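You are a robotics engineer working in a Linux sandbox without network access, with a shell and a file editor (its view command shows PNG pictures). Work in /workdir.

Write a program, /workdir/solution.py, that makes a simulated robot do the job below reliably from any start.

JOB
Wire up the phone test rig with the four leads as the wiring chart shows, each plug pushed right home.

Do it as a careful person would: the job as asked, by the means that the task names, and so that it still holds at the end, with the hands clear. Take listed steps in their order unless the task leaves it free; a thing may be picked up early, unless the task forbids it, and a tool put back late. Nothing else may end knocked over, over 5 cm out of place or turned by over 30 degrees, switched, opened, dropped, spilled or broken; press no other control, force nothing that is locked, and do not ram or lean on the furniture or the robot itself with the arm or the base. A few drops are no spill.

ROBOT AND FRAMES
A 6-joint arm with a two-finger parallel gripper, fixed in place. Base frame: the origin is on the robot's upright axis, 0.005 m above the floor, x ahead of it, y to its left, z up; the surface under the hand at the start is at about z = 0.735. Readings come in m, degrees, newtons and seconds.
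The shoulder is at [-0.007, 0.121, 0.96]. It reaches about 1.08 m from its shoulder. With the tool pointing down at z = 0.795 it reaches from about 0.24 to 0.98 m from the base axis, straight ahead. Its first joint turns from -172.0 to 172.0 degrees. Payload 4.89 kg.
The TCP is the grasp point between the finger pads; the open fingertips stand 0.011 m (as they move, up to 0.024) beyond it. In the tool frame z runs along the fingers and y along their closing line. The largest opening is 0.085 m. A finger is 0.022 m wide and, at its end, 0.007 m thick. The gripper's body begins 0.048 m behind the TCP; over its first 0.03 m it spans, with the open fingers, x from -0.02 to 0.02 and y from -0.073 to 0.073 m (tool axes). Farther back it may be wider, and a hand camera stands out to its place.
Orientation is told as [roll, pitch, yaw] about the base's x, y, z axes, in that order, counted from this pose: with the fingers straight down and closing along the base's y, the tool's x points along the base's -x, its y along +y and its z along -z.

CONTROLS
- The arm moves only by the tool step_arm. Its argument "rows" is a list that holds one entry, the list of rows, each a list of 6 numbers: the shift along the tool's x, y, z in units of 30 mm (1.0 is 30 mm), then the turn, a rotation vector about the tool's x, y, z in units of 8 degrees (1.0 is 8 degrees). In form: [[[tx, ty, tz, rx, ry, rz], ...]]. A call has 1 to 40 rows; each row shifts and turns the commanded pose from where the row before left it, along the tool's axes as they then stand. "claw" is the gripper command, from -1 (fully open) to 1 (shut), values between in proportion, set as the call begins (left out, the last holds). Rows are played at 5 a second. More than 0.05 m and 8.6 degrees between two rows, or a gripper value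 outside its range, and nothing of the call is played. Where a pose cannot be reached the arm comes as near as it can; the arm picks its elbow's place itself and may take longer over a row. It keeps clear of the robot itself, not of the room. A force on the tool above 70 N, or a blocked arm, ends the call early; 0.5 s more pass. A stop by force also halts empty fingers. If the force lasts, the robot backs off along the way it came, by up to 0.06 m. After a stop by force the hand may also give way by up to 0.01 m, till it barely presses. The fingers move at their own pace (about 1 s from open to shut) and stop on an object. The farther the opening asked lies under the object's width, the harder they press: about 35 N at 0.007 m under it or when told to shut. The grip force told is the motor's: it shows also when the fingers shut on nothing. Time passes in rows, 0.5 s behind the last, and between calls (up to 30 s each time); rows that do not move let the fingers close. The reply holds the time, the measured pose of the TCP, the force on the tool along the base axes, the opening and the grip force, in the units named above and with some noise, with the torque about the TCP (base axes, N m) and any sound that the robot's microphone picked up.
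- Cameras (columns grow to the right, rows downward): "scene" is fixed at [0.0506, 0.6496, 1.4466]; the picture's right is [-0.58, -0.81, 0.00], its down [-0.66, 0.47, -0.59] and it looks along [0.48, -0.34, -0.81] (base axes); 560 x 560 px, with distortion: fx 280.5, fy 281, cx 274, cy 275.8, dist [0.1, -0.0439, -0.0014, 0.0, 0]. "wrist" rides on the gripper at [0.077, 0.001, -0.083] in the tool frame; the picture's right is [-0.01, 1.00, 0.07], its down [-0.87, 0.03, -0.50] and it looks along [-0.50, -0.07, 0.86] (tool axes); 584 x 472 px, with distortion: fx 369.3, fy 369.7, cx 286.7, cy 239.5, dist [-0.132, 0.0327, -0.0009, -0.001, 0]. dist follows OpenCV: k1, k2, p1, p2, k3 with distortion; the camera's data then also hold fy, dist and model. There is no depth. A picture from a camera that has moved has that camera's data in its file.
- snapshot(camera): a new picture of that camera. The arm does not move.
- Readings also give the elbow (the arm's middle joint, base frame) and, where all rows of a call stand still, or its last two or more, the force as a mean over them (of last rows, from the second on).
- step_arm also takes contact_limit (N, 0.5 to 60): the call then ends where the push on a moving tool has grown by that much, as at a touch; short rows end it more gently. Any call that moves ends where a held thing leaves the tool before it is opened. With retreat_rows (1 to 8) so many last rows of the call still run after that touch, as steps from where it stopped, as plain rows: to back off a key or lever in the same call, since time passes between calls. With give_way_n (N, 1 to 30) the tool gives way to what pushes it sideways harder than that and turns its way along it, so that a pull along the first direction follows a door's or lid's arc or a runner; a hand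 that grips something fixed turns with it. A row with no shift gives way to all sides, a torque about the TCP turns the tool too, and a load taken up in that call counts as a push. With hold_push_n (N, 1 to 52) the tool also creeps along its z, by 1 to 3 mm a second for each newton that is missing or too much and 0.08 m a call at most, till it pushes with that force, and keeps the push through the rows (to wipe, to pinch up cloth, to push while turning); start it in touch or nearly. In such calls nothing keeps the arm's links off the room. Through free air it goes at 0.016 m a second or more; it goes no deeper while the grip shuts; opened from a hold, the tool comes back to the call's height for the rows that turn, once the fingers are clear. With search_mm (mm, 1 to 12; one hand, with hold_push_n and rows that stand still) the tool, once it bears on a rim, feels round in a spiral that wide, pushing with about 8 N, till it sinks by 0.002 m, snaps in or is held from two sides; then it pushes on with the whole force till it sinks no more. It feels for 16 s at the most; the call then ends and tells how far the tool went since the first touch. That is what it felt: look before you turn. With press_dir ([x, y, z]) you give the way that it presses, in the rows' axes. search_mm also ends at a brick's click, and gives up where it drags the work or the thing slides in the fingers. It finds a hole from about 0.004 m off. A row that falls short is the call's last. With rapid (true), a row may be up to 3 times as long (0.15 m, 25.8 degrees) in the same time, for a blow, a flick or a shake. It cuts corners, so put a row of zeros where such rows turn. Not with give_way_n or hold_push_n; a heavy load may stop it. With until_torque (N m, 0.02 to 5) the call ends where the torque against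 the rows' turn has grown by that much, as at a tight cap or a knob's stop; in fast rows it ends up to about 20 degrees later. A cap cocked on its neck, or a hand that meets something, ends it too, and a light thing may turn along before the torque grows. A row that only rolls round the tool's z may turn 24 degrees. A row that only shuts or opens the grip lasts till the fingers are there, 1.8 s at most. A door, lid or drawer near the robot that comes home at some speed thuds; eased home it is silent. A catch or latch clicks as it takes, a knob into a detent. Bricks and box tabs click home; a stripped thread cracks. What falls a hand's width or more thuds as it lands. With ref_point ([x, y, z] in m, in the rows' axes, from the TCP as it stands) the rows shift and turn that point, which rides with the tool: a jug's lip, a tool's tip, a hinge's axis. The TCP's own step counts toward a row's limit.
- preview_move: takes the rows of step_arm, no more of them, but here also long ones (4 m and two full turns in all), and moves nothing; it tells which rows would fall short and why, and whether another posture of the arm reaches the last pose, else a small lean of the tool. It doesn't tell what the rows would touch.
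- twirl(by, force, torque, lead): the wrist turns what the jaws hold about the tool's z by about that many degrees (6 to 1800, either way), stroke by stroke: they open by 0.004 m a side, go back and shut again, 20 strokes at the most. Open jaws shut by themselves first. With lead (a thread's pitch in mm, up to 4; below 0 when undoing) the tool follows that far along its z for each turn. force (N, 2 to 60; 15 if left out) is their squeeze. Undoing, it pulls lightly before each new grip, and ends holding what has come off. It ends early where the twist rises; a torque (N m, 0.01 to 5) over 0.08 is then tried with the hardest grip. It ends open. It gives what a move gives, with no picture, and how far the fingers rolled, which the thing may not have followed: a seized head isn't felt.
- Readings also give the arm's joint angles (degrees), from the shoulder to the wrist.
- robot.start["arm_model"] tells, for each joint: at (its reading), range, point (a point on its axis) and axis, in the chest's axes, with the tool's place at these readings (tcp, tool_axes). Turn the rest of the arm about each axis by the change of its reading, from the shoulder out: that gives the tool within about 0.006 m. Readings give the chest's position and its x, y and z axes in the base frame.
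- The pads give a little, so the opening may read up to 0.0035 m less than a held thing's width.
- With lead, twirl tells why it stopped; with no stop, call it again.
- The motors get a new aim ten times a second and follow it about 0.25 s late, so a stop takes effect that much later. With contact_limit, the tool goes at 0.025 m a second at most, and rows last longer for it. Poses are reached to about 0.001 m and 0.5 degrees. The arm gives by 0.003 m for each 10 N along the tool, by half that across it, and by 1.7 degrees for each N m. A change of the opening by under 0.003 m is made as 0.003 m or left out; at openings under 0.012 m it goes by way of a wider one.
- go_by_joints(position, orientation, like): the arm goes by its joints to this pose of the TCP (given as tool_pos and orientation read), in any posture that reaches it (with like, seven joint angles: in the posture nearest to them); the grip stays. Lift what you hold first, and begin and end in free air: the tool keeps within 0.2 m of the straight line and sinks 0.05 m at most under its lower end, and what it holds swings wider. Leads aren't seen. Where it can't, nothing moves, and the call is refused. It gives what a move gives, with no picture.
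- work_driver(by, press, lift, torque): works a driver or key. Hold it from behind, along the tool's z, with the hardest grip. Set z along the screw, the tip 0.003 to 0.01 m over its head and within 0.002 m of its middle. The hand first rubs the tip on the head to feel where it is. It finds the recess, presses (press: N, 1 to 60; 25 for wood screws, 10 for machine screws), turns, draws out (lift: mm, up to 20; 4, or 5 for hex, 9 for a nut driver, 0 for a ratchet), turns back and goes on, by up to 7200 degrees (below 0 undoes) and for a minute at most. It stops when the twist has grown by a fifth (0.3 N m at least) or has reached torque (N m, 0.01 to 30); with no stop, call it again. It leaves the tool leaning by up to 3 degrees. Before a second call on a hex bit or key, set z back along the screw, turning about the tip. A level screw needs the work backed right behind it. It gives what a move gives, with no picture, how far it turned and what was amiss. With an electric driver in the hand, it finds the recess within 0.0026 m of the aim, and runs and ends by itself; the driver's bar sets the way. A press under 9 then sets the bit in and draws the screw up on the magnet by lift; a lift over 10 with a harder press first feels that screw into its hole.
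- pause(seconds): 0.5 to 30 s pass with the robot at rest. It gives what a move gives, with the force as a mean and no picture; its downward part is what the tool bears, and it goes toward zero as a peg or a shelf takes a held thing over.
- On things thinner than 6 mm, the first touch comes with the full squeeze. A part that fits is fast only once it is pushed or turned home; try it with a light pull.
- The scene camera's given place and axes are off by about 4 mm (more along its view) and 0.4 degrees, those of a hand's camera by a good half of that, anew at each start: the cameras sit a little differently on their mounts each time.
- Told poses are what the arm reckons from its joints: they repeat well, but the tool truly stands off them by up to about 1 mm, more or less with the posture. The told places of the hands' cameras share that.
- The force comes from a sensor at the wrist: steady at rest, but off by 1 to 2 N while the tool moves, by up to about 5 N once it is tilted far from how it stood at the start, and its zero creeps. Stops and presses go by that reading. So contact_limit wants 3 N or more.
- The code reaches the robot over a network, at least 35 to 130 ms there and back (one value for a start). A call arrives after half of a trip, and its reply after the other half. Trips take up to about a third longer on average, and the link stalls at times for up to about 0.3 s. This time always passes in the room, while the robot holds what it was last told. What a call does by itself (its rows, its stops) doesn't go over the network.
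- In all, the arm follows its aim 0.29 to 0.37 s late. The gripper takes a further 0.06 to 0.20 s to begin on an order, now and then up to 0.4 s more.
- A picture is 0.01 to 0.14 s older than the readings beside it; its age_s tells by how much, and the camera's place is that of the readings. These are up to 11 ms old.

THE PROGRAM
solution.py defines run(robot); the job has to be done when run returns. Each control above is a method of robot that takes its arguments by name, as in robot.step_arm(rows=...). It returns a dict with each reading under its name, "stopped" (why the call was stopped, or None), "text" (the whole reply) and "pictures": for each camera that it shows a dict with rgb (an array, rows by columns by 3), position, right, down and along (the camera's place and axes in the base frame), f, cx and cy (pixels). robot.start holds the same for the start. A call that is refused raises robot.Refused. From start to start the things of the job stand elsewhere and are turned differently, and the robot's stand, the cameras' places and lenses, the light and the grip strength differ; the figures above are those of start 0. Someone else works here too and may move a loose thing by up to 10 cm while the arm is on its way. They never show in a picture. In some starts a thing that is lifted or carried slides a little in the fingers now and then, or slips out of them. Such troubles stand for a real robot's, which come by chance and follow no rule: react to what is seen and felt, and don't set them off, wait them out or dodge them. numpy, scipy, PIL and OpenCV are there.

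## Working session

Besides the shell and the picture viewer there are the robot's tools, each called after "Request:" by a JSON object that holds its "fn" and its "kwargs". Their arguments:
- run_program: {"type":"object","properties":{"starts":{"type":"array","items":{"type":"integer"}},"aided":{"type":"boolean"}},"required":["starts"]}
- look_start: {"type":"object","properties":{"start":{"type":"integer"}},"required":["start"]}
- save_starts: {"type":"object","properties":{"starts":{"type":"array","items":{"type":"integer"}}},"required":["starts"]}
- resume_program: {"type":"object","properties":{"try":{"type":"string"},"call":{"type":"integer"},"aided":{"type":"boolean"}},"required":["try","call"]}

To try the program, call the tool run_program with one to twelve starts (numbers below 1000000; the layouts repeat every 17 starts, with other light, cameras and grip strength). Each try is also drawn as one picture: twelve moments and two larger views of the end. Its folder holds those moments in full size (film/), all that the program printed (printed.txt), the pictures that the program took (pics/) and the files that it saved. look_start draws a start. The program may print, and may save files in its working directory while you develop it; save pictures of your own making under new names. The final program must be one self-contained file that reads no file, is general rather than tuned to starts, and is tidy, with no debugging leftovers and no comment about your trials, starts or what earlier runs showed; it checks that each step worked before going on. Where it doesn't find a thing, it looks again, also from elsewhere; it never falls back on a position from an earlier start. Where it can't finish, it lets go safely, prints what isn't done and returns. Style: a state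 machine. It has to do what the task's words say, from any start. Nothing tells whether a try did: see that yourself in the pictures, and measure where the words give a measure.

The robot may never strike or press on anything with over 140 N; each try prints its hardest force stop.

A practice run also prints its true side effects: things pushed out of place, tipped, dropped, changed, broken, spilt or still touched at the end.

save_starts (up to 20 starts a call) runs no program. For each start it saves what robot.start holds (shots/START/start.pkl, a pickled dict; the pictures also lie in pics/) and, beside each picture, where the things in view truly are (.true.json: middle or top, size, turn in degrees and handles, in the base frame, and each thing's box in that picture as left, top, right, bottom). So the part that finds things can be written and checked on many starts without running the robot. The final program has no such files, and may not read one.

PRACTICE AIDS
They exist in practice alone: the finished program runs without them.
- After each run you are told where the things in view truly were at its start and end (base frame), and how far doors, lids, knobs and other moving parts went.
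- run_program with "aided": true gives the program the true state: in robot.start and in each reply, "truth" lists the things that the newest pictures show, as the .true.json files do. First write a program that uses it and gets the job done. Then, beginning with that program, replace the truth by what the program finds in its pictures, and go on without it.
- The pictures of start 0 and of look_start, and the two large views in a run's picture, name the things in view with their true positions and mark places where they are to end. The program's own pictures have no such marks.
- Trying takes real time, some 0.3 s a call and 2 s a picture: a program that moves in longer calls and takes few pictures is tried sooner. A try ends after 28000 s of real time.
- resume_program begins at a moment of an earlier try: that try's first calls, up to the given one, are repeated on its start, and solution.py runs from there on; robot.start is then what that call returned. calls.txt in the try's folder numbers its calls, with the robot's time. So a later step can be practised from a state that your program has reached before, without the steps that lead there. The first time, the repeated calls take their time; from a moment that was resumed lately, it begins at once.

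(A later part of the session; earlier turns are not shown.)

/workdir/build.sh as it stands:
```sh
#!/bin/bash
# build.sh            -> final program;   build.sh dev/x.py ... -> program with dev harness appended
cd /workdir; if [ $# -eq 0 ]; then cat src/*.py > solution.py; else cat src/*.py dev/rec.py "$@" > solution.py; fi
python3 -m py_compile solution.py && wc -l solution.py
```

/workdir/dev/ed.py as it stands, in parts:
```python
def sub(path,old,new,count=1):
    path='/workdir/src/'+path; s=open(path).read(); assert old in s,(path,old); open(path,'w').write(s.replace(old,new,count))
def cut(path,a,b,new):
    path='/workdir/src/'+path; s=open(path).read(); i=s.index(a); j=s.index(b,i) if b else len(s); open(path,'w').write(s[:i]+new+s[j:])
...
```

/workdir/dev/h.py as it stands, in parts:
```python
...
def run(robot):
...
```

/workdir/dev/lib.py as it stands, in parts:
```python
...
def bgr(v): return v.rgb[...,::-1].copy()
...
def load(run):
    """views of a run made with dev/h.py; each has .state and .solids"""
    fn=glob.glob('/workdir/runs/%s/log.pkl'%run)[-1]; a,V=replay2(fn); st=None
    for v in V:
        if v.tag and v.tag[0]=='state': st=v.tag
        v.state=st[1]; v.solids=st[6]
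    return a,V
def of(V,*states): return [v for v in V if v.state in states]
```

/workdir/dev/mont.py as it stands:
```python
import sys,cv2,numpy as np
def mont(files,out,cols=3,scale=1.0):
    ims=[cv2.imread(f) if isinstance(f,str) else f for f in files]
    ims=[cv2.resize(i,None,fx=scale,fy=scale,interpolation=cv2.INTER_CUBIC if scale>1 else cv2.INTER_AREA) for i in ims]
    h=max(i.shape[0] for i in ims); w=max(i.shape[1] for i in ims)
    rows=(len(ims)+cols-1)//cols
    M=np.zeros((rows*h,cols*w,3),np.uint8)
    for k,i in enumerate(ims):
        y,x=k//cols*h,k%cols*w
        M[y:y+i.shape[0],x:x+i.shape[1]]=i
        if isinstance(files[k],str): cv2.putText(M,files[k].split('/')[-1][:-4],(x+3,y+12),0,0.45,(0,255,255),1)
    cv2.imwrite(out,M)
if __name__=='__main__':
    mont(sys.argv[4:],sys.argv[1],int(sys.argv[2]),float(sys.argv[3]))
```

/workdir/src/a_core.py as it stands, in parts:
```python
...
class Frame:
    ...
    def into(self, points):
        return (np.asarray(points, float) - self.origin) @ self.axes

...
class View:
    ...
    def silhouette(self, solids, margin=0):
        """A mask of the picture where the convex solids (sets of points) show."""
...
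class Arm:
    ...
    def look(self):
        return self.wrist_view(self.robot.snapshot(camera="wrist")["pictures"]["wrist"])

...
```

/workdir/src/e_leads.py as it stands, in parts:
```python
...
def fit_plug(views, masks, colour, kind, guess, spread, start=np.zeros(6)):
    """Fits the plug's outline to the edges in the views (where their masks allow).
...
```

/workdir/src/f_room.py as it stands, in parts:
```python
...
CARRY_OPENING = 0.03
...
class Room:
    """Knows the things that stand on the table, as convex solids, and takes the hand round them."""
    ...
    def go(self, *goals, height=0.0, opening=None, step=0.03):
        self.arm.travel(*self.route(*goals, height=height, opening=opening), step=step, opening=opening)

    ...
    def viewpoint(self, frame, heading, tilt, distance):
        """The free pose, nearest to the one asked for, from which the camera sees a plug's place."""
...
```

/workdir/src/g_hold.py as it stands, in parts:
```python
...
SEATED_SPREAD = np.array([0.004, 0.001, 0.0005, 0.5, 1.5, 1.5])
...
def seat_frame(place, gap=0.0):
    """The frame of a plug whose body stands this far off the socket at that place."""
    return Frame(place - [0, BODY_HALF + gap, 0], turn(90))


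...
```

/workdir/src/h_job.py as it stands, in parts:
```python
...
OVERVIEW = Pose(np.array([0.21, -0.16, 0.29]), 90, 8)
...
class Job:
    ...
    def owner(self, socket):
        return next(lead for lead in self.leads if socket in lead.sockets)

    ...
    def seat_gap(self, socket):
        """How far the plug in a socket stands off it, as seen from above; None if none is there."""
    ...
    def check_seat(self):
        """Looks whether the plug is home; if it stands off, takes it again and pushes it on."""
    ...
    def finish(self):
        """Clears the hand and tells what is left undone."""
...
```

```bash
cd /workdir && cat src/h_job.py
```

```text
# ---------------------------------------------------------------- the job

OVERVIEW = Pose(np.array([0.21, -0.16, 0.29]), 90, 8)
CHART_VIEWS = [Pose(np.array(tip), heading, 36) for tip, heading in (
    ((0.06, -0.08, 0.33), 80), ((0.36, -0.08, 0.33), 100), ((0.21, 0.0, 0.33), 90), ((0.0, 0.0, 0.33), 90))]
SOCKET_VIEWS = [Pose(np.array([u, -0.06, 0.05]), heading, lean) for u, heading, lean in (
    (0.38, 90, 30), (0.34, 115, 25), (0.28, 65, 25), (0.22, 90, 36),
    (0.22, 90, 12), (0.14, 115, 25), (0.08, 65, 25), (0.035, 90, 30))]
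FRONT_VIEW = Pose(np.array([0.21, -0.11, 0.31]), 90, -8)
ROUND_VIEWS = [Pose(np.array([u, v, 0.32]), heading, lean) for u, v, heading, lean in (
    (-0.15, -0.04, 90, -6), (0.0, 0.12, 0, 0), (0.44, 0.11, 180, 0), (0.56, -0.05, 90, -3))]
CARRY_HEIGHT, HANGING_HEIGHT = 0.07, 0.49
MOST_TRIES, MOST_STEPS = 12, 400

Plan = namedtuple("Plan", "cost lead plug grasp pinch hanging")


class Lead:
    """One row of the chart, and what is known of that lead."""

    def __init__(self, colour, sockets):
        self.colour = colour
        self.sockets = [SOCKETS[name] for name in sockets]
        self.empty = list(self.sockets)
        self.loose = []
        self.tries = 0

    @property
    def is_begun(self):
        return len(self.empty) == 1

    def other(self, plug):
        return next((other for other in self.loose if other is not plug), None)

    def socket_for(self, plug):
        """The socket that takes this plug; of two alike, the one that leaves the lead uncrossed."""
        fitting = [socket for socket in self.empty if socket.kind == plug.kind]
        other = self.other(plug)
        return fitting[-1 if other and plug.frame.into(other.frame.origin)[1] > 0 else 0]


def behind_rig(point):
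    return point[1] > 0.05 and RIG_BOXES[0][0][0] < point[0] < RIG_BOXES[-1][1][0]


class Job:
    """The state machine: each state is a method that returns the next one."""

    def __init__(self, robot):
        self.arm = Arm(robot)
        self.room = Room(self.arm)
        self.places = {}           # of the sockets, by name
        self.finger_view, self.socket_views = None, []
        self.leads = []
        self.sights = []           # of the table since it was last touched
        self.inspected = []
        self.surveys = 0
        self.plan = self.hold = self.socket = None
        self.gripping = False

    def run(self):
        state = self.find_rig
        for _ in range(MOST_STEPS):
            try:
                state = state()
            except (Stopped, self.arm.robot.Refused):
                state = self.recover if self.leads else None
            if state is None:
                break
        self.finish()

    # ---- learning the place

    def find_rig(self):
        """Finds the rig in the first pictures, or else by looking around, and confirms it from above."""
        arm = self.arm
        base, first = arm.world, arm.pose.at_height(max(arm.pose.tip[2], ROUGH_TABLE_Z + 0.3))
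        for bearing in (None, 0, 45, -45):
            if bearing is not None:
                arm.world = base
                arm.travel(first, Pose(0.55 * unit(bearing), bearing, 10).at_height(first.tip[2] + 0.05))
            rig, score = find_rig([arm.look(), arm.scene_view()])
            if score > 0.55:
                arm.world = rig
                arm.travel(arm.pose.at_height(0.3), OVERVIEW, opening=FULL_OPENING)
                view = arm.look()
                rig, score = Likeness(rig_looks(), [view]).refine(base)
                if score > 0.65:
                    arm.world = arm.world @ rig
                    self.sights = [self.room.sight(arm.place(view))]
                    return self.feel_table
        arm.world = base
        print("The rig wasn't found.")
        return None

    def feel_table(self):
        """Finds the table's height by touching a bare spot of it."""
        arm = self.arm
        spots = np.array([[u, -0.09, 0] for u in (0.2, 0.16, 0.24, 0.12, 0.28, 0.08, 0.32)])
        spot = spots[crowding_at(self.room, self.sights, spots, EDGE_CHANNELS).argmin()]
        arm.travel(Pose(spot + 0.03 * UP, 90), opening=0.024, rest=1)
        self.finger_view = arm.look()
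        height = arm.feel_down(0.06)
        if height is None:
            print("The table wasn't felt.")
            return None
        arm.world = arm.world @ Frame(height * UP, np.eye(3))
        arm.travel(arm.pose.at_height(0.06), step=0.015)
        return self.measure_sockets

    def measure_sockets(self):
        """Looks at the sockets from close by, and fits the rig and the camera's mounting to them."""
        arm = self.arm
        for shift in ([0, 0, 0], [0.015, -0.01, 0.01], [-0.015, -0.02, 0]):
            self.socket_views = []
            for pose in SOCKET_VIEWS:
                arm.travel(pose.shifted(shift), opening=FULL_OPENING, rest=1)
                self.socket_views.append(arm.look())
            for _ in range(3):
                fit = fit_sockets([arm.place(view) for view in self.socket_views], arm.place(self.finger_view))
                if fit:
                    rig, mount_error, self.places = fit
                    arm.world, arm.mount_error = arm.world @ rig, arm.mount_error @ mount_error
            if len(self.places) == len(SOCKETS):
                return self.read_chart
        print("The sockets weren't all found.")
        return None

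    def read_chart(self):
        """Reads the wiring off the chart, from two places or more."""
        views = []
        for pose in CHART_VIEWS:
            self.room.go(pose, step=0.04)
            views.insert(0, self.arm.look())
            chart = len(views) > 1 and find_chart(views)
            wiring = chart and read_wiring(views, chart, self.socket_views)
            if wiring:
                self.room.put("chart", chart.solid())
                self.leads, self.sights = [Lead(*row) for row in wiring], []
                return self.survey
        print("The chart couldn't be read.")
        return None

    # ---- choosing a plug

    def waiting(self):
        """The leads to look for next: one that is half plugged in comes before the others."""
        leads = [lead for lead in self.leads if lead.empty and lead.tries < MOST_TRIES]
        return [lead for lead in leads if lead.is_begun and lead.tries < MOST_TRIES // 2] or leads

    def survey(self):
        """Looks round the table till the loose plugs show clearly."""
        leads = self.waiting()
        if not leads:
            return self.check_all
        thorough = bool(self.sights)
        last_seen = [plug.frame.origin[0] for lead in leads for plug in lead.loose]
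        way_round = -1 if last_seen and min(last_seen) > RIG_MIDDLE[0] else 1
        shift = 0.03 * unit(137 * self.surveys) * thorough
        self.surveys += 1
        self.inspected = []
        for pose in [FRONT_VIEW] + ROUND_VIEWS[::way_round]:
            self.room.go(pose.shifted(shift), opening=FULL_OPENING, step=0.04)
            self.sights.append(self.room.sight(self.arm.look()))
            for lead in leads:
                lead.loose = find_plugs(self.sights, lead.colour, [socket.kind for socket in lead.empty])
            if not thorough and all(sum(plug.score > 0.7 for plug in lead.loose) == len(lead.empty) for lead in leads):
                break
        return self.choose

    def plan_for(self, lead, plug):
        """How to take a plug: straight to its socket if it lies well, or else by its cable to a free spot."""
        room, sights = self.room, self.sights
        cable = [frame.origin for end in lead.loose for frame in trace_cable(sights, end, LEAD_LENGTH / 2)]
        cable += [end.frame.origin for end in lead.loose]
        others = [other.colour for other in self.leads if other is not lead and other.empty]
        covered = bool(others) and (clutter_at(sights, np.array(cable), others) > 0.6).any()
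        cost = 6 * covered + lead.tries
        grasp = plug_grasp(room, sights, plug)
        if is_good(grasp):
            other = lead.other(plug)
            stuck = other is None or plug_grasp(room, sights, other) is None
            hanging = not lead.is_begun and (stuck or any(map(behind_rig, cable)))
            distance = abs(plug.frame.origin[0] - RIG_MIDDLE[0]) + plug.frame.origin[1]
            return Plan(cost + grasp.cost + 2 * hanging + 5 * distance, lead, plug, grasp, None, hanging)
        pinch = cable_pinch(room, sights, plug)
        return pinch and Plan(cost + 8 + pinch.grasp.cost, lead, plug, None, pinch, False)

    def choose(self):
        plans = [self.plan_for(lead, plug) for lead in self.waiting() for plug in lead.loose]
        self.plan = min(filter(None, plans), key=lambda plan: plan.cost, default=None)
        if self.plan is None:
            for lead in self.waiting():
                lead.tries += 3
            self.sights = self.sights[-1:]
            return self.survey
        if not any(plug is self.plan.plug for plug in self.inspected):
            return self.inspect
        self.plan.lead.tries += 1
        return self.take_plug if self.plan.grasp else self.shift_plug

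    def inspect(self):
        """Looks at the chosen plug from close by; it may have been moved, or be no plug at all."""
        lead, plug = self.plan.lead, self.plan.plug
        sights, seen = [], None
        for tilt, distance in ((0, 0.19), (25, 0.17)):
            pose = self.room.viewpoint(plug.frame, plug.frame.heading, tilt, distance)
            if pose is not None and not seen:
                self.room.go(pose, opening=CARRY_OPENING)
                sights.append(self.room.sight(self.arm.look()))
                seen = look_again(sights, plug)
        if not seen:
            lead.tries += 1
            self.sights = sights
            return self.survey
        self.sights += sights
        lead.loose = [seen if other is plug else other for other in lead.loose]
        self.inspected.append(seen)
        return self.choose

    # ---- handling

    def reach_down(self, grasp):
        """Lowers the open fingers to just above the table; False if they land on something else."""
        arm = self.arm
        arm.travel(grasp.pose.shifted(0.013 * UP), step=0.008, rest=1, opening=grasp.opening)
        height = arm.feel_down(0.02)
        if height is None or height > 0.0025:
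            return False
        lift = 0.0008 + Pose.of(arm.tool).tip[2] - arm.pose.tip[2]
        arm.move(grasp.pose.at_height(arm.pose.tip[2] + lift))
        return True

    def let_go(self, opening):
        """Opens the fingers and lifts them clear."""
        self.arm.grip(opening)
        self.gripping, self.sights = False, []
        self.arm.travel(self.arm.pose.shifted(0.04 * UP), step=0.012)
        self.arm.travel(self.arm.pose.at_height(max(0.16, self.arm.pose.tip[2])))

    def take_plug(self):
        """Takes the chosen plug off the table, after a last look from right above it."""
        arm, lead, plug, grasp = self.arm, self.plan.lead, self.plan.plug, self.plan.grasp
        self.socket = lead.socket_for(plug)
        self.room.go(grasp.pose.shifted(0.03 * UP), opening=grasp.opening, step=0.02)
        sight = self.room.sight(arm.look())
        there = refit([self.sights[-1], sight], plug)
        shift = (there.frame.origin - plug.frame.origin) * [1, 1, 0]
        unmoved = refit([sight], there).score > 0.4 and np.linalg.norm(shift) < 0.005
        if unmoved and self.reach_down(grasp._replace(pose=grasp.pose.shifted(shift))):
            arm.grip(0)
            self.hold, self.gripping = Hold(arm, there), True
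            if self.hold.is_firm:
                return self.carry_hanging if self.plan.hanging else self.carry
            if abs(arm.gap - plug.kind.thickness) < 0.001:
                return self.tip_over
        self.let_go(grasp.opening)
        return self.survey

    def free_spot(self, near, depth, colours):
        """A bare place in front of the rig, as near as may be to a place along it."""
        spots = np.array([[near + shift, -depth, 0.003] for shift in np.arange(-0.2, 0.201, 0.01)])
        spots = spots[np.abs(spots[:, 0] - RIG_MIDDLE[0]) < 0.38]
        costs = crowding_at(self.room, self.sights, spots, colours) + 2 * np.abs(spots[:, 0] - near)
        return spots[costs.argmin()]

    def carry_hanging(self):
        """Lifts the whole lead over the boxes and lays it down in front of its sockets."""
        arm, lead = self.arm, self.plan.lead
        side = 1 if self.socket is lead.sockets[0] else -1
        others = [colour for colour in EDGE_CHANNELS if colour != lead.colour]
        landing = self.free_spot(self.socket.u + side * 0.1, 0.1, others)
        end = self.hold.pose_at(np.array([landing[0] - side * 0.12, 0, SOCKET_HEIGHT]), -0.03)
        curve = laying_curve(end, side)
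        arm.travel(arm.pose.shifted(0.03 * UP), step=0.01)
        arm.travel(arm.pose.at_height(0.2), *(pose.at_height(HANGING_HEIGHT)._replace(lean=pose.lean + 20)
                                              for pose in (arm.pose, curve[0])), step=0.025)
        arm.travel(curve[0].shifted(0.04 * UP), step=0.02, rest=12)
        arm.travel(*curve)
        return self.carry

    def carry(self):
        """Takes the plug low round the rig's corner to its socket, and sees how it sits in the fingers."""
        arm, hold, place = self.arm, self.hold, self.places[self.socket.name]
        goals = [hold.pose_at(place, -0.06), hold.backdrop_pose(place)]
        u, v, _ = arm.pose.tip
        if v > -0.06 and abs(u - RIG_MIDDLE[0]) > 0.25:
            wide = RIG_MIDDLE[0] + np.sign(u - RIG_MIDDLE[0]) * max(abs(u - RIG_MIDDLE[0]), 0.31)
            goals.insert(0, arm.pose._replace(tip=np.array([wide, -0.07, 0])))
        arm.travel(arm.pose.at_height(max(arm.pose.tip[2], 0.03)), step=0.01)
        self.room.go(*goals, height=CARRY_HEIGHT, step=0.015)
        hold.look()
        return self.insert if self.can_insert() else self.put_down

    def can_insert(self):
        hold = self.hold
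        most_of_the_way = hold.pose_at(self.places[self.socket.name], hold.kind.pin_length - 0.002)
        boxes = Room(self.arm)
        return hold.is_firm and 5 < hold.hand.lean < 36 and boxes.clearance(most_of_the_way, self.arm.gap) > 0

    def put_down(self, roll=0.0):
        """Lays what is held on a free spot of the table, to take it anew."""
        arm = self.arm
        spot = self.free_spot(arm.pose.tip[0], 0.07, EDGE_CHANNELS)
        self.room.go(Pose(spot + 0.04 * UP, 90, PLUG_LEANS[0], roll), height=CARRY_HEIGHT, step=0.015)
        arm.feel_down(0.05)
        arm.move(arm.pose.shifted((0.012 if roll else 0.002) * UP), step=0.004)
        self.let_go(CARRY_OPENING)
        return self.survey

    def tip_over(self):
        """Lays down flat a plug that was standing on its narrow side."""
        return self.put_down(roll=50.0 if self.plan.lead.tries % 2 else -50.0)

    def insert(self):
        if not self.hold.insert(self.places[self.socket.name]):
            return self.put_down
        self.leave_socket()
        return self.accept if self.hold.snapped else self.check_seat

    def leave_socket(self):
        self.arm.grip(self.socket.kind.width + 0.006)
        self.arm.move(self.arm.pose.shifted([0, -0.006, 0.016]), step=0.005)
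        self.arm.travel(self.arm.pose.shifted([0, -0.03, 0.03]), step=0.015)
        self.let_go(CARRY_OPENING)

    def owner(self, socket):
        return next(lead for lead in self.leads if socket in lead.sockets)

    def accept(self):
        """Notes that the socket is filled."""
        lead, place, half = self.owner(self.socket), self.places[self.socket.name], self.socket.kind.width / 2
        if self.socket in lead.empty:
            lead.empty.remove(self.socket)
        self.room.put(self.socket.name, place + box_corners((-half, -0.04, -0.006), (half, 0, 0.006)))
        return self.survey

    def seat_gap(self, socket):
        """How far the plug in a socket stands off it, as seen from above; None if none is there."""
        home = seat_frame(self.places[socket.name])
        boxes = Room(self.arm)
        self.room.go(boxes.viewpoint(home, 90, 18, 0.17), opening=CARRY_OPENING)
        view = self.arm.look()
        fits = [fit_plug([view], [view.clear], self.owner(socket).colour, socket.kind, home, SEATED_SPREAD,
                         start=np.array([x, 0, 0, 0, 0, 0])) for x in (0, -1, -2)]
        frame, agreement = max(fits, key=lambda fit: fit[1])
        return -home.into(frame.origin)[0] if agreement > 0.45 else None

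    def check_seat(self):
        """Looks whether the plug is home; if it stands off, takes it again and pushes it on."""
        arm, socket, lead = self.arm, self.socket, self.owner(self.socket)
        gap = self.seat_gap(socket)
        if gap is not None and gap < 0.0012:
            return self.accept
        self.room.remove(socket.name)
        if socket not in lead.empty:
            lead.empty = [other for other in lead.sockets if other is socket or other in lead.empty]
        lead.tries += 1
        if gap is None or lead.tries > MOST_TRIES:
            return self.survey
        place = self.places[socket.name]
        plug = Plug(lead.colour, socket.kind, seat_frame(place, gap), 1.0)
        pose = Pose(plug.frame.out([-GRIP_SETBACK - 0.001, 0, -0.005]), 90, 18)
        self.room.go(pose.shifted([0, -0.006, 0.03]), opening=socket.kind.width + 0.007, step=0.02)
        arm.travel(pose, step=0.004, rest=1)
        arm.grip(0)
        self.hold = Hold(arm, plug)
        self.hold.push(HARD_PUSH)
        self.leave_socket()
        return self.accept if self.hold.snapped else self.check_seat

    def shift_plug(self):
        """Pinches the cable of a plug that can't be taken where it lies, and lays that plug on a free spot."""
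        arm, lead, pinch = self.arm, self.plan.lead, self.plan.pinch
        self.room.go(pinch.grasp.pose.shifted(0.03 * UP), opening=pinch.grasp.opening, step=0.02)
        if self.reach_down(pinch.grasp):
            arm.grip(0)
            self.gripping = arm.gap > 0.0006
        if self.gripping:
            target = lead.socket_for(self.plan.plug).u
            spot = self.free_spot(np.clip(arm.pose.tip[0], target - 0.12, target + 0.12), 0.06, EDGE_CHANNELS)
            end = Pose(spot - [0, pinch.behind, 0], 90 + pinch.turned, arm.pose.lean).at_height(arm.pose.tip[2] + 0.003)
            above = end.shifted([0, 0.4 * pinch.behind, 0.02 + 0.8 * pinch.behind])
            self.room.go(above, height=above.tip[2], step=0.012)
            arm.travel(end, step=0.008)
        self.let_go(0.016)
        return self.survey

    def recover(self):
        """After a move that was stopped: sets down what is still held, and looks at everything anew."""
        if self.gripping and self.arm.gap > 0.0006:
            self.gripping = False
            return self.put_down
        self.let_go(CARRY_OPENING)
        return self.survey

    # ---- the end

    def check_all(self):
        """Looks at every plug once more: work on the others may have pulled one out."""
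        for lead in self.leads:
            for self.socket in lead.sockets:
                if self.socket not in lead.empty:
                    gap = self.seat_gap(self.socket)
                    if gap is None or gap > 0.0015:
                        return self.check_seat
        return None

    def finish(self):
        """Clears the hand and tells what is left undone."""
        if self.leads:
            self.room.go(OVERVIEW, opening=CARRY_OPENING)
        else:
            print("Not done: no lead is plugged in.")
        for lead in self.leads:
            for socket in lead.empty:
                print(f"Not done: the {lead.colour} lead isn't home in {socket.name}.")


def run(robot):
    Job(robot).run()
```

```bash
cd /workdir && cat dev/ed.py dev/h.py dev/rec.py dev/lib.py; ls dev runs runs/013_start7
```

```text
def sub(path,old,new,count=1):
    path='/workdir/src/'+path; s=open(path).read(); assert old in s,(path,old); open(path,'w').write(s.replace(old,new,count))
def cut(path,a,b,new):
    path='/workdir/src/'+path; s=open(path).read(); i=s.index(a); j=s.index(b,i) if b else len(s); open(path,'w').write(s[:i]+new+s[j:])
A,B,C,D,E,F,G,H='a_core.py b_rig.py c_sockets.py d_chart.py e_leads.py f_room.py g_hold.py h_job.py'.split()
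np.set_printoptions(suppress=True,linewidth=200,precision=3)
def _truth(a,col,near=None):
    T=[t for n,k,r in a.robot.log[-3:] for t in r.get('truth',[]) if col in t['name'] and 'plug' in t['name']]
    if near is not None: T=sorted(T,key=lambda t:np.linalg.norm(a.world.into(t['centre'])-near))[:1]
    return T
def _err(a,p):
    mid=p.frame.out([(p.kind.pin_length-SLEEVE_LENGTH)/2,0,0]); T=_truth(a,p.colour,mid)
    if not T: return ''
    t=T[0]; e=(mid-a.world.into(t['centre']))@turn(p.frame.heading)*1000
    return 'err%s'%np.r_[e,wrap(p.frame.heading-(t['yaw']+90-a.world.heading)),p.frame.pitch-(t['tilt']-90)].round(1)
def _pl(p): return '%s %s (%.3f %.3f %.3f) h%.0f p%.0f r%.0f s%.2f'%(p.colour,p.kind.name,*p.frame.origin,p.frame.heading,p.frame.pitch,p.frame.roll,p.score)
def _wrap(cls,name,after,before=None):
    f=getattr(cls,name)
    @functools.wraps(f)
    def g(s,*a,**k):
        if before: before(s,*a)
        try: r=f(s,*a,**k)
        except Stopped as e:
            if cls is Job: print('   STOPPED',name,str(e)[:150],s.arm.pose.tip,s.arm.gap)
            raise
        after(s,r,*a); return r
    setattr(cls,name,g)
def _calls(a): return sum(n not in('note','start') for n,_,_ in a.robot.log)
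def _state(name):
    def before(s):
        a=s.arm; a.robot.note('state',name,a.world.origin,a.world.axes,a.mount_error.origin,a.mount_error.axes,dict(s.room.solids))
        print('%d t%.0f %s'%(_calls(a),a.reply['t'],name.upper()))
    def after(s,r):
        a=s.arm
        if name=='measure_sockets':
            a.robot.note('rig',a.world.origin,a.world.axes); a.robot.note('mount',a.mount_error.origin,a.mount_error.axes)
            print('   mount',a.mount_error.origin*1000,'sock z',np.array([p[2] for p in s.places.values()])*1000)
        if name=='survey':
            for l in s.waiting():
                for p in l.loose: print('   ',_pl(p))
        if name=='choose' and s.plan:
            p=s.plan; g=p.grasp or p.pinch.grasp
            print('   plan %.1f %s lean %.0f open %.0f gcost %.1f'%(p.cost,_pl(p.plug),g.pose.lean,g.opening*1000,g.cost),'HANG'*p.hanging,'PINCH %.3f %d'%p.pinch[1:] if p.pinch else '',_err(a,p.plug) if r.__name__!='inspect' else '')
        if name in('take_plug','shift_plug'): print('   gap',a.gap,'grip',a.reply['grasp_force'],r.__name__,s.hold and (s.hold.hand.tip*1000).round(1))
    _wrap(Job,name,after,before)
for _n in 'find_rig feel_table measure_sockets read_chart survey choose inspect take_plug carry_hanging carry put_down insert accept check_seat shift_plug tip_over recover check_all finish'.split():
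    if hasattr(Job,_n): _state(_n)
_wrap(Job,'seat_gap',lambda s,r,k:print('   seat',k.name,r and round(r*1000,1)))
_wrap(Arm,'feel_down',lambda s,r,*a:print('   felt',r and round(r*1000,1),s.force.round(1)))
_wrap(Hold,'look',lambda s,r,*a:print('   held',(s.hand.tip*1000).round(1),'lean %.1f ag %.2f'%(s.hand.lean,r),_err(s.arm,Plug(s.colour,s.kind,s.frame(s.arm.tool),0))))
_wrap(Hold,'is_caught',lambda s,r:print('   caught',r,[(np.array(q['force'])@s.arm.world.axes).round(1) for n,k,q in s.arm.robot.log[-3:]]))
def _push(s,r,lim):
    a=s.arm; out=[]; keep=a.reply; place=_J[0].places[_J[0].socket.name]
    for n,k,q in a.robot.log[s._n:]:
        a.reply=q; p=(s.frame(a.tool).out([BODY_HALF+s.kind.pin_length,0,0])-place)*1000
        out.append('%.1f:%.0f%s'%(p[1],-a.force[1],'*' if q.get('heard') else ''))
    print('   push',s.kind.name,s.snapped,'off',p[[0,2]].round(1),'d %.1f |'%p[1],' '.join(out)); a.reply=keep
_wrap(Hold,'push',_push,lambda s,*a:setattr(s,'_n',len(s.arm.robot.log)))
_J=[]
def run(robot):
    import sys,traceback,time
    robot=Rec(robot); old=sys.stdout; sys.stdout=open('out.txt','w',buffering=1); t0=time.process_time()
    try:
        job=Job(robot); _J[:]=[job]; job.run()
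        print('left',[k.name for l in job.leads for k in l.empty],'tries',[l.tries for l in job.leads],'cpu %.0f'%(time.process_time()-t0),file=old)
    except Exception: traceback.print_exc(file=old,limit=-3)
    finally: sys.stdout.close(); sys.stdout=old; robot.save()


import pickle as _pickle
class Rec:
    """dev only: records every call"""
    def __init__(s, robot):
        s._r=robot; s.start=robot.start; s.Refused=robot.Refused; s.log=[('start',{},s._slim(robot.start))]
    def _slim(s,r):
        r=dict(r); r['pictures']={k:dict(p,rgb=cv2.imencode('.png',np.asarray(p['rgb']),[cv2.IMWRITE_PNG_COMPRESSION,1])[1]) for k,p in r.get('pictures',{}).items()}
        return r
    def __getattr__(s,name):
        f=getattr(s._r,name)
        def g(**kw):
            r=f(**kw); s.log.append((name,kw,s._slim(r))); return r
        return g
    def note(s,*a): s.log.append(('note',a,{}))
    def save(s): _pickle.dump(s.log,open('log.pkl','wb'))
import glob,sys,pickle,json,os
sys.path.insert(0,'/workdir/dev')
for f in sorted(glob.glob('/workdir/src/*.py')): exec(compile(open(f).read(),f,'exec'))
from mont import mont
class Fake:
    def __init__(s,st): s.start=st
def shot(s): return pickle.load(open(f'/workdir/shots/{s}/start.pkl','rb'))
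def draw_solids(im,view,solids,col=(0,255,255),k=1):
    for s in solids:
        cv2.polylines(im,[cv2.convexHull(np.rint(((view.project(s)+0.5)*k-0.5)*8).astype(np.int32))],True,col,1,cv2.LINE_AA,3)
    return im
def bgr(v): return v.rgb[...,::-1].copy()
def unpack(r):
    r=dict(r); r['pictures']={k:dict(p,rgb=cv2.imdecode(p['rgb'],1)) for k,p in r.get('pictures',{}).items()}; return r
def replay(fn):
    log=pickle.load(open(fn,'rb')); a=Arm(Fake(unpack(log[0][2]))); V=[]; T={}
    for n,kw,r in log:
        if n=='note' and kw[0]=='rig': a.world=Frame(kw[1],kw[2])
    for n,kw,r in log:
        for t in r.get('truth',[]): T[(t['name'],tuple(t['centre']))]=t
        if 'tool_pos' in r: a.reply=r
        if n=='snapshot' and kw['camera']=='wrist':
            v=a.wrist_view(unpack(r)['pictures']['wrist']); v.gap=a.gap; V.append(v)
    return a,V,list(T.values())
def calibrated(s):
    a,V,T=replay('/workdir/data/survey%d.pkl'%s)
    for _ in range(2):
        rig,me,S=fit_sockets(V[6:14]); a.world=a.world@rig; a.mount_error=a.mount_error@me
        for v in V: v.frame=rig.inverse()@v.frame@me; v.tool=rig.inverse()@v.tool
    return a,V,T
GOOD=[s for s in range(17) if s not in (4,8,12)]
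def replay2(fn):
    """views with the notes applied as they come; each view has .truth, .call, .gap"""
    log=pickle.load(open(fn,'rb')); a=Arm(Fake(unpack(log[0][2]))); V=[]; c=0
    for n,kw,r in log:
        if n=='note' and kw[0]=='rig': a.world=Frame(kw[1],kw[2])
        if n=='note' and kw[0]=='mount': a.mount_error=Frame(kw[1],kw[2])
    tag=None
    for n,kw,r in log:
        if n=='note': tag=kw
        if n not in('note','start'): c+=1
        if 'tool_pos' in r: a.reply=r
        if n=='snapshot' and kw['camera']=='wrist':
            v=a.wrist_view(unpack(r)['pictures']['wrist']); v.gap=a.gap; v.call=c; v.truth=r.get('truth',[]); v.tag=tag; v.t=a.reply['t']; V.append(v)
    return a,V
def crop(v,p,half=80,k=2):
    c=v.project(p); im=cv2.getRectSubPix(bgr(v),(2*half,2*half),tuple(map(float,np.rint(c)+0.5)))
    im=cv2.resize(im,None,fx=k,fy=k,interpolation=cv2.INTER_CUBIC); cv2.putText(im,str(getattr(v,'call','')),(3,14),0,0.5,(0,255,255)); return im
np.set_printoptions(linewidth=200,suppress=True,precision=4)
KINDS={'black':(BARREL,BARREL),'orange':(WIDE,SLIM),'white':(WIDE,SLIM),'green':(JACK,JACK)}
KN={k.name:k for k in (BARREL,WIDE,SLIM,JACK)}
def perr(a,p,T):
    c=[t for t in T if p.colour in t['name'] and 'plug' in t['name']]
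    if not c: return None
    mid=p.frame.out([(p.kind.pin_length-SLEEVE_LENGTH)/2,0,0])
    t=min(c,key=lambda t:np.linalg.norm(a.world.into(t['centre'])-mid))
    e=(mid-a.world.into(t['centre']))@turn(p.frame.heading)*1000
    return np.r_[e,wrap(p.frame.heading-(t['yaw']+90-a.world.heading)),p.frame.pitch-(t['tilt']-90),p.frame.roll], p.kind.name in t['name']
def draw_plug(im,v,p,col=(0,255,255),k=1,off=0):
    for sh in plug_shapes(p.kind):
        cv2.polylines(im,[cv2.convexHull(np.rint(((v.project(p.frame.out(sh))-off+0.5)*k-0.5)*8).astype(np.int32))],True,col,1,cv2.LINE_AA,3)
def pcrop(v,p,half=50,k=3,txt=''):
    c=np.rint(v.project(p.frame.origin)); im=crop(v,p.frame.origin,half,k); draw_plug(im,v,p,k=k,off=c-half+1)
    cv2.putText(im,txt,(3,im.shape[0]-5),0,0.45,(255,0,255)); return im
def load(run):
    """views of a run made with dev/h.py; each has .state and .solids"""
    fn=glob.glob('/workdir/runs/%s/log.pkl'%run)[-1]; a,V=replay2(fn); st=None
    for v in V:
        if v.tag and v.tag[0]=='state': st=v.tag
        v.state=st[1]; v.solids=st[6]
    return a,V
def of(V,*states): return [v for v in V if v.state in states]
dev:
base.py
ed.py
exp.py
h.py
lib.py
mont.py
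rec.py
t0.py
t_ba.py
t_ch.py
t_ch2.py
t_det.py
t_hand.py
t_mos.py
t_rig.py
t_sock.py
t_sv.py
vis.py
x1.py
x2.py
x3.py
x4.py
xlib.py

runs:
002_start0
003_start0
005_start0
005_start1
005_start2
005_start3
005_start4
005_start5
005_start6
005_start7
005_start8
006_start10
006_start11
006_start12
006_start13
006_start14
006_start15
006_start16
006_start9
007_start6
008_start3
009_start14
009_start3
009_start6
009_start7
010_start14
010_start3
010_start6
011_start3
012_start10
012_start9
013_start7

runs/013_start7:
calls.txt
film
film.png
log.pkl
out.txt
pics
printed.txt
solution.py
```

```bash
cd /workdir && cat > dev/t_seat.py <<'EOF'
import sys
exec(open('/workdir/dev/lib.py').read())
a,V=load(sys.argv[1])
W=of(V,'check_seat','check_all')
ims=[]
for v in W:
    im=bgr(v); cv2.putText(im,str(v.call),(3,14),0,0.5,(0,255,255)); ims.append(im)
print(len(ims))
cv2.imwrite('/workdir/v/a.png',np.hstack(ims[:3]))
EOF
python3 dev/t_seat.py 013_start7; cat dev/mont.py
```

```text
4
import sys,cv2,numpy as np
def mont(files,out,cols=3,scale=1.0):
    ims=[cv2.imread(f) if isinstance(f,str) else f for f in files]
    ims=[cv2.resize(i,None,fx=scale,fy=scale,interpolation=cv2.INTER_CUBIC if scale>1 else cv2.INTER_AREA) for i in ims]
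    h=max(i.shape[0] for i in ims); w=max(i.shape[1] for i in ims)
    rows=(len(ims)+cols-1)//cols
    M=np.zeros((rows*h,cols*w,3),np.uint8)
    for k,i in enumerate(ims):
        y,x=k//cols*h,k%cols*w
        M[y:y+i.shape[0],x:x+i.shape[1]]=i
        if isinstance(files[k],str): cv2.putText(M,files[k].split('/')[-1][:-4],(x+3,y+12),0,0.45,(0,255,255),1)
    cv2.imwrite(out,M)
if __name__=='__main__':
    mont(sys.argv[4:],sys.argv[1],int(sys.argv[2]),float(sys.argv[3]))
```

View /workdir/v/a.png

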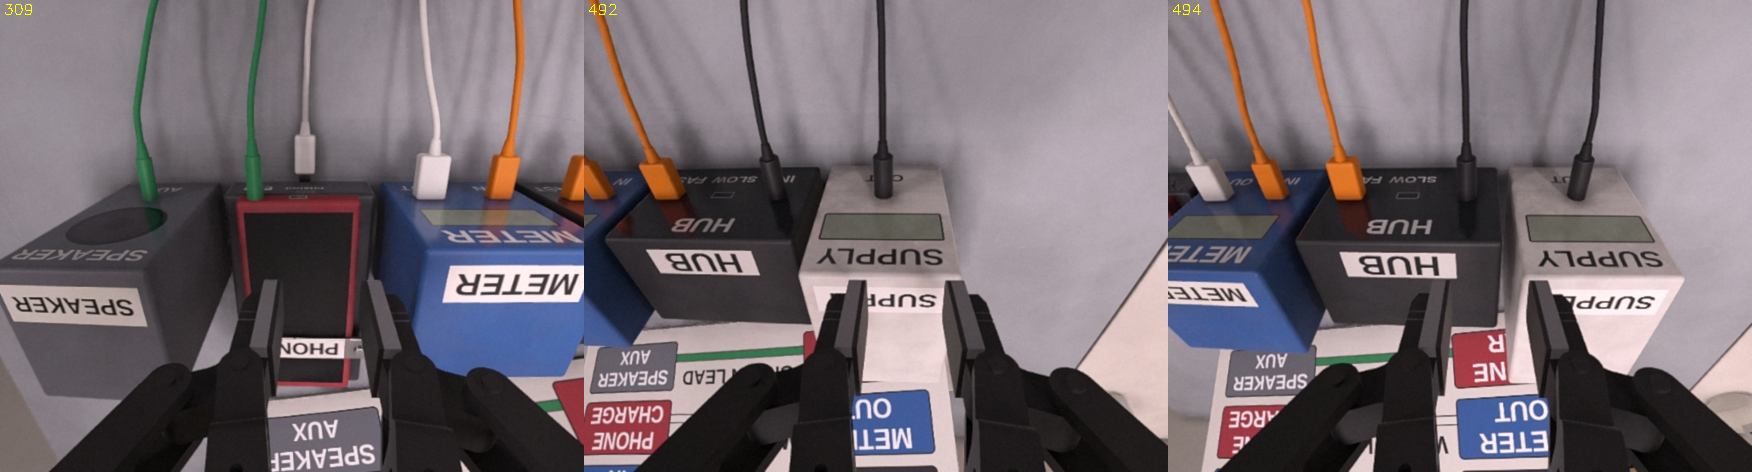

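```bash
cd /workdir && cat > /tmp/e.py <<'EOF'
exec(open('dev/ed.py').read())
cut(H,'    def seat_gap(self','    def check_seat(self','''    def seat_gap(self, socket):
        """How far the plug in a socket stands off it, as seen from above; None if none is there."""
        home, boxes = seat_frame(self.places[socket.name]), Room(self.arm)
        for pose in filter(None, (boxes.viewpoint(home, 90, tilt, 0.19) for tilt in (8, 20))):
            self.room.go(pose, opening=CARRY_OPENING)
            view = self.arm.look()
            shown = view.clear & ~view.silhouette(boxes.solids.values() if socket.face_brightness < 0.3 else [])
            fits = [fit_plug([view], [shown], self.owner(socket).colour, socket.kind, home, SEATED_SPREAD,
                             start=np.array([x, 0, 0, 0, 0, 0])) for x in (0, -1, -2)]
            frame, agreement = max(fits, key=lambda fit: fit[1])
            if agreement > 0.45:
                return -home.into(frame.origin)[0]
        return None

''')
sub(H,'''            if state is None:
                break
        self.finish()
''','''            if state is None:
                break
        self.report()
''')
sub(H,'''                        return self.check_seat
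        return None
''','''                        return self.check_seat
        return self.clear_hand
''')
cut(H,'    def finish(self','def run(robot)','''    def clear_hand(self):
        self.room.go(OVERVIEW, opening=CARRY_OPENING)
        return None

    def report(self):
        """Tells what is left undone."""
        if not self.leads:
            print("Not done: no lead is plugged in.")
        for lead in self.leads:
            for socket in lead.empty:
                print(f"Not done: the {lead.colour} lead isn't home in {socket.name}.")


''')
EOF
python3 /tmp/e.py; sed -i 's/check_all finish/check_all clear_hand/' dev/h.py; ./build.sh dev/h.py
```

```text
1772 solution.py
```

Request:
{"fn": "run_program", "kwargs": {"starts": [0,1,2], "aided": true}}

```text
start 0: the program ran to its end; ended at 1032 s after 508 calls; force stops 0; side effects: none; picture: runs/014_start0/film.png
truly, at the start (base frame, m): black lead middle [0.346, 0.567, 0.741]; black barrel plug middle [0.396, 0.665, 0.742], turned -26.0 degrees; black barrel plug middle [0.366, 0.653, 0.741], turned 5.0 degrees; orange lead middle [0.392, 0.572, 0.738]; orange wide plug middle [0.466, 0.65, 0.741], turned -68.0 degrees; orange slim plug middle [0.481, 0.611, 0.74], turned -68.0 degrees; white lead middle [0.928, 0.098, 0.738]; green lead middle [0.888, 0.202, 0.738]; green jack plug middle [0.934, 0.302, 0.74], turned -64.0 degrees
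truly, at the end (base frame, m): black lead middle [0.452, 0.425, 0.758]; black barrel plug middle [0.543, 0.464, 0.775], turned -46.0 degrees; black barrel plug middle [0.495, 0.515, 0.775], turned -46.0 degrees; orange lead middle [0.559, 0.311, 0.757]; orange wide plug middle [0.597, 0.411, 0.775], turned -46.0 degrees; orange slim plug middle [0.632, 0.373, 0.775], turned -46.0 degrees; white lead middle [0.665, 0.206, 0.76]; white wide plug middle [0.633, 0.266, 0.752], turned -26.0 degrees; white slim plug middle [0.719, 0.284, 0.775], turned -46.0 degrees; green lead middle [0.686, 0.18, 0.756]; green jack plug middle [0.741, 0.267, 0.775], turned -46.0 degrees; green jack plug middle [0.789, 0.218, 0.775], turned -46.0 degrees
left ['METER OUT'] tries [3, 3, 14, 2] cpu 87

start 1: the program ran to its end; ended at 755 s after 399 calls; force stops 0; side effects: none; picture: runs/014_start1/film.png
truly, at the start (base frame, m): black lead middle [0.334, 0.703, 0.734]; black barrel plug middle [0.403, 0.782, 0.737], turned -47.0 degrees; black barrel plug middle [0.419, 0.761, 0.737], turned -41.0 degrees; orange lead middle [0.268, 0.465, 0.734]; orange wide plug middle [0.274, 0.59, 0.737], turned -13.0 degrees; orange slim plug middle [0.379, 0.495, 0.736], turned -54.0 degrees; white lead middle [0.883, 0.148, 0.734]; white wide plug middle [0.868, 0.252, 0.737], turned -3.0 degrees; green lead middle [0.737, 0.135, 0.734]; green jack plug middle [0.823, 0.203, 0.736], turned -57.0 degrees; green jack plug middle [0.825, 0.185, 0.736], turned -47.0 degrees
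truly, at the end (base frame, m): black lead middle [0.426, 0.437, 0.75]; black barrel plug middle [0.403, 0.533, 0.771], turned -39.0 degrees; black barrel plug middle [0.455, 0.488, 0.772], turned -41.0 degrees; orange lead middle [0.468, 0.345, 0.753]; orange wide plug middle [0.513, 0.439, 0.771], turned -41.0 degrees; orange slim plug middle [0.552, 0.404, 0.771], turned -41.0 degrees; white lead middle [0.554, 0.272, 0.752]; white wide plug middle [0.586, 0.376, 0.771], turned -41.0 degrees; white slim plug middle [0.646, 0.323, 0.771], turned -41.0 degrees; green lead middle [0.627, 0.209, 0.754]; green jack plug middle [0.669, 0.308, 0.771], turned -41.0 degrees; green jack plug middle [0.722, 0.263, 0.772], turned -41.0 degrees
left [] tries [2, 2, 3, 3] cpu 47

start 2: the program ran to its end; ended at 1955 s after 774 calls; force stops 0; side effects: none; picture: runs/014_start2/film.png
truly, at the start (base frame, m): black lead middle [0.524, 0.552, 0.74]; black barrel plug middle [0.584, 0.627, 0.743], turned -64.0 degrees; black barrel plug middle [0.611, 0.617, 0.743], turned -56.0 degrees; orange lead middle [0.681, 0.503, 0.742]; orange wide plug middle [0.732, 0.508, 0.743], turned -26.0 degrees; orange slim plug middle [0.753, 0.46, 0.742], turned -53.0 degrees; white lead middle [0.982, -0.091, 0.739]; white wide plug middle [0.969, 0.005, 0.743], turned -15.0 degrees; white slim plug middle [1.027, 0.015, 0.742], turned -13.0 degrees; green lead middle [0.94, -0.015, 0.741]
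truly, at the end (base frame, m): black lead middle [0.461, 0.347, 0.741]; black barrel plug middle [0.513, 0.423, 0.744], turned -55.0 degrees; black barrel plug middle [0.509, 0.442, 0.743], turned -31.0 degrees; orange lead middle [0.628, 0.204, 0.769]; orange wide plug middle [0.661, 0.3, 0.777], turned 128.0 degrees; orange slim plug middle [0.692, 0.259, 0.777], turned 128.0 degrees; white lead middle [0.664, 0.134, 0.759]; white wide plug middle [0.72, 0.225, 0.776], turned -52.0 degrees; white slim plug middle [0.769, 0.16, 0.777], turned -52.0 degrees; green lead middle [0.695, 0.019, 0.741]; green jack plug middle [0.768, 0.09, 0.743], turned 138.0 degrees; green jack plug middle [0.782, 0.075, 0.743], turned 101.0 degrees
left ['SUPPLY OUT', 'HUB IN', 'PHONE EAR', 'SPEAKER AUX'] tries [12, 6, 3, 12] cpu 436
```

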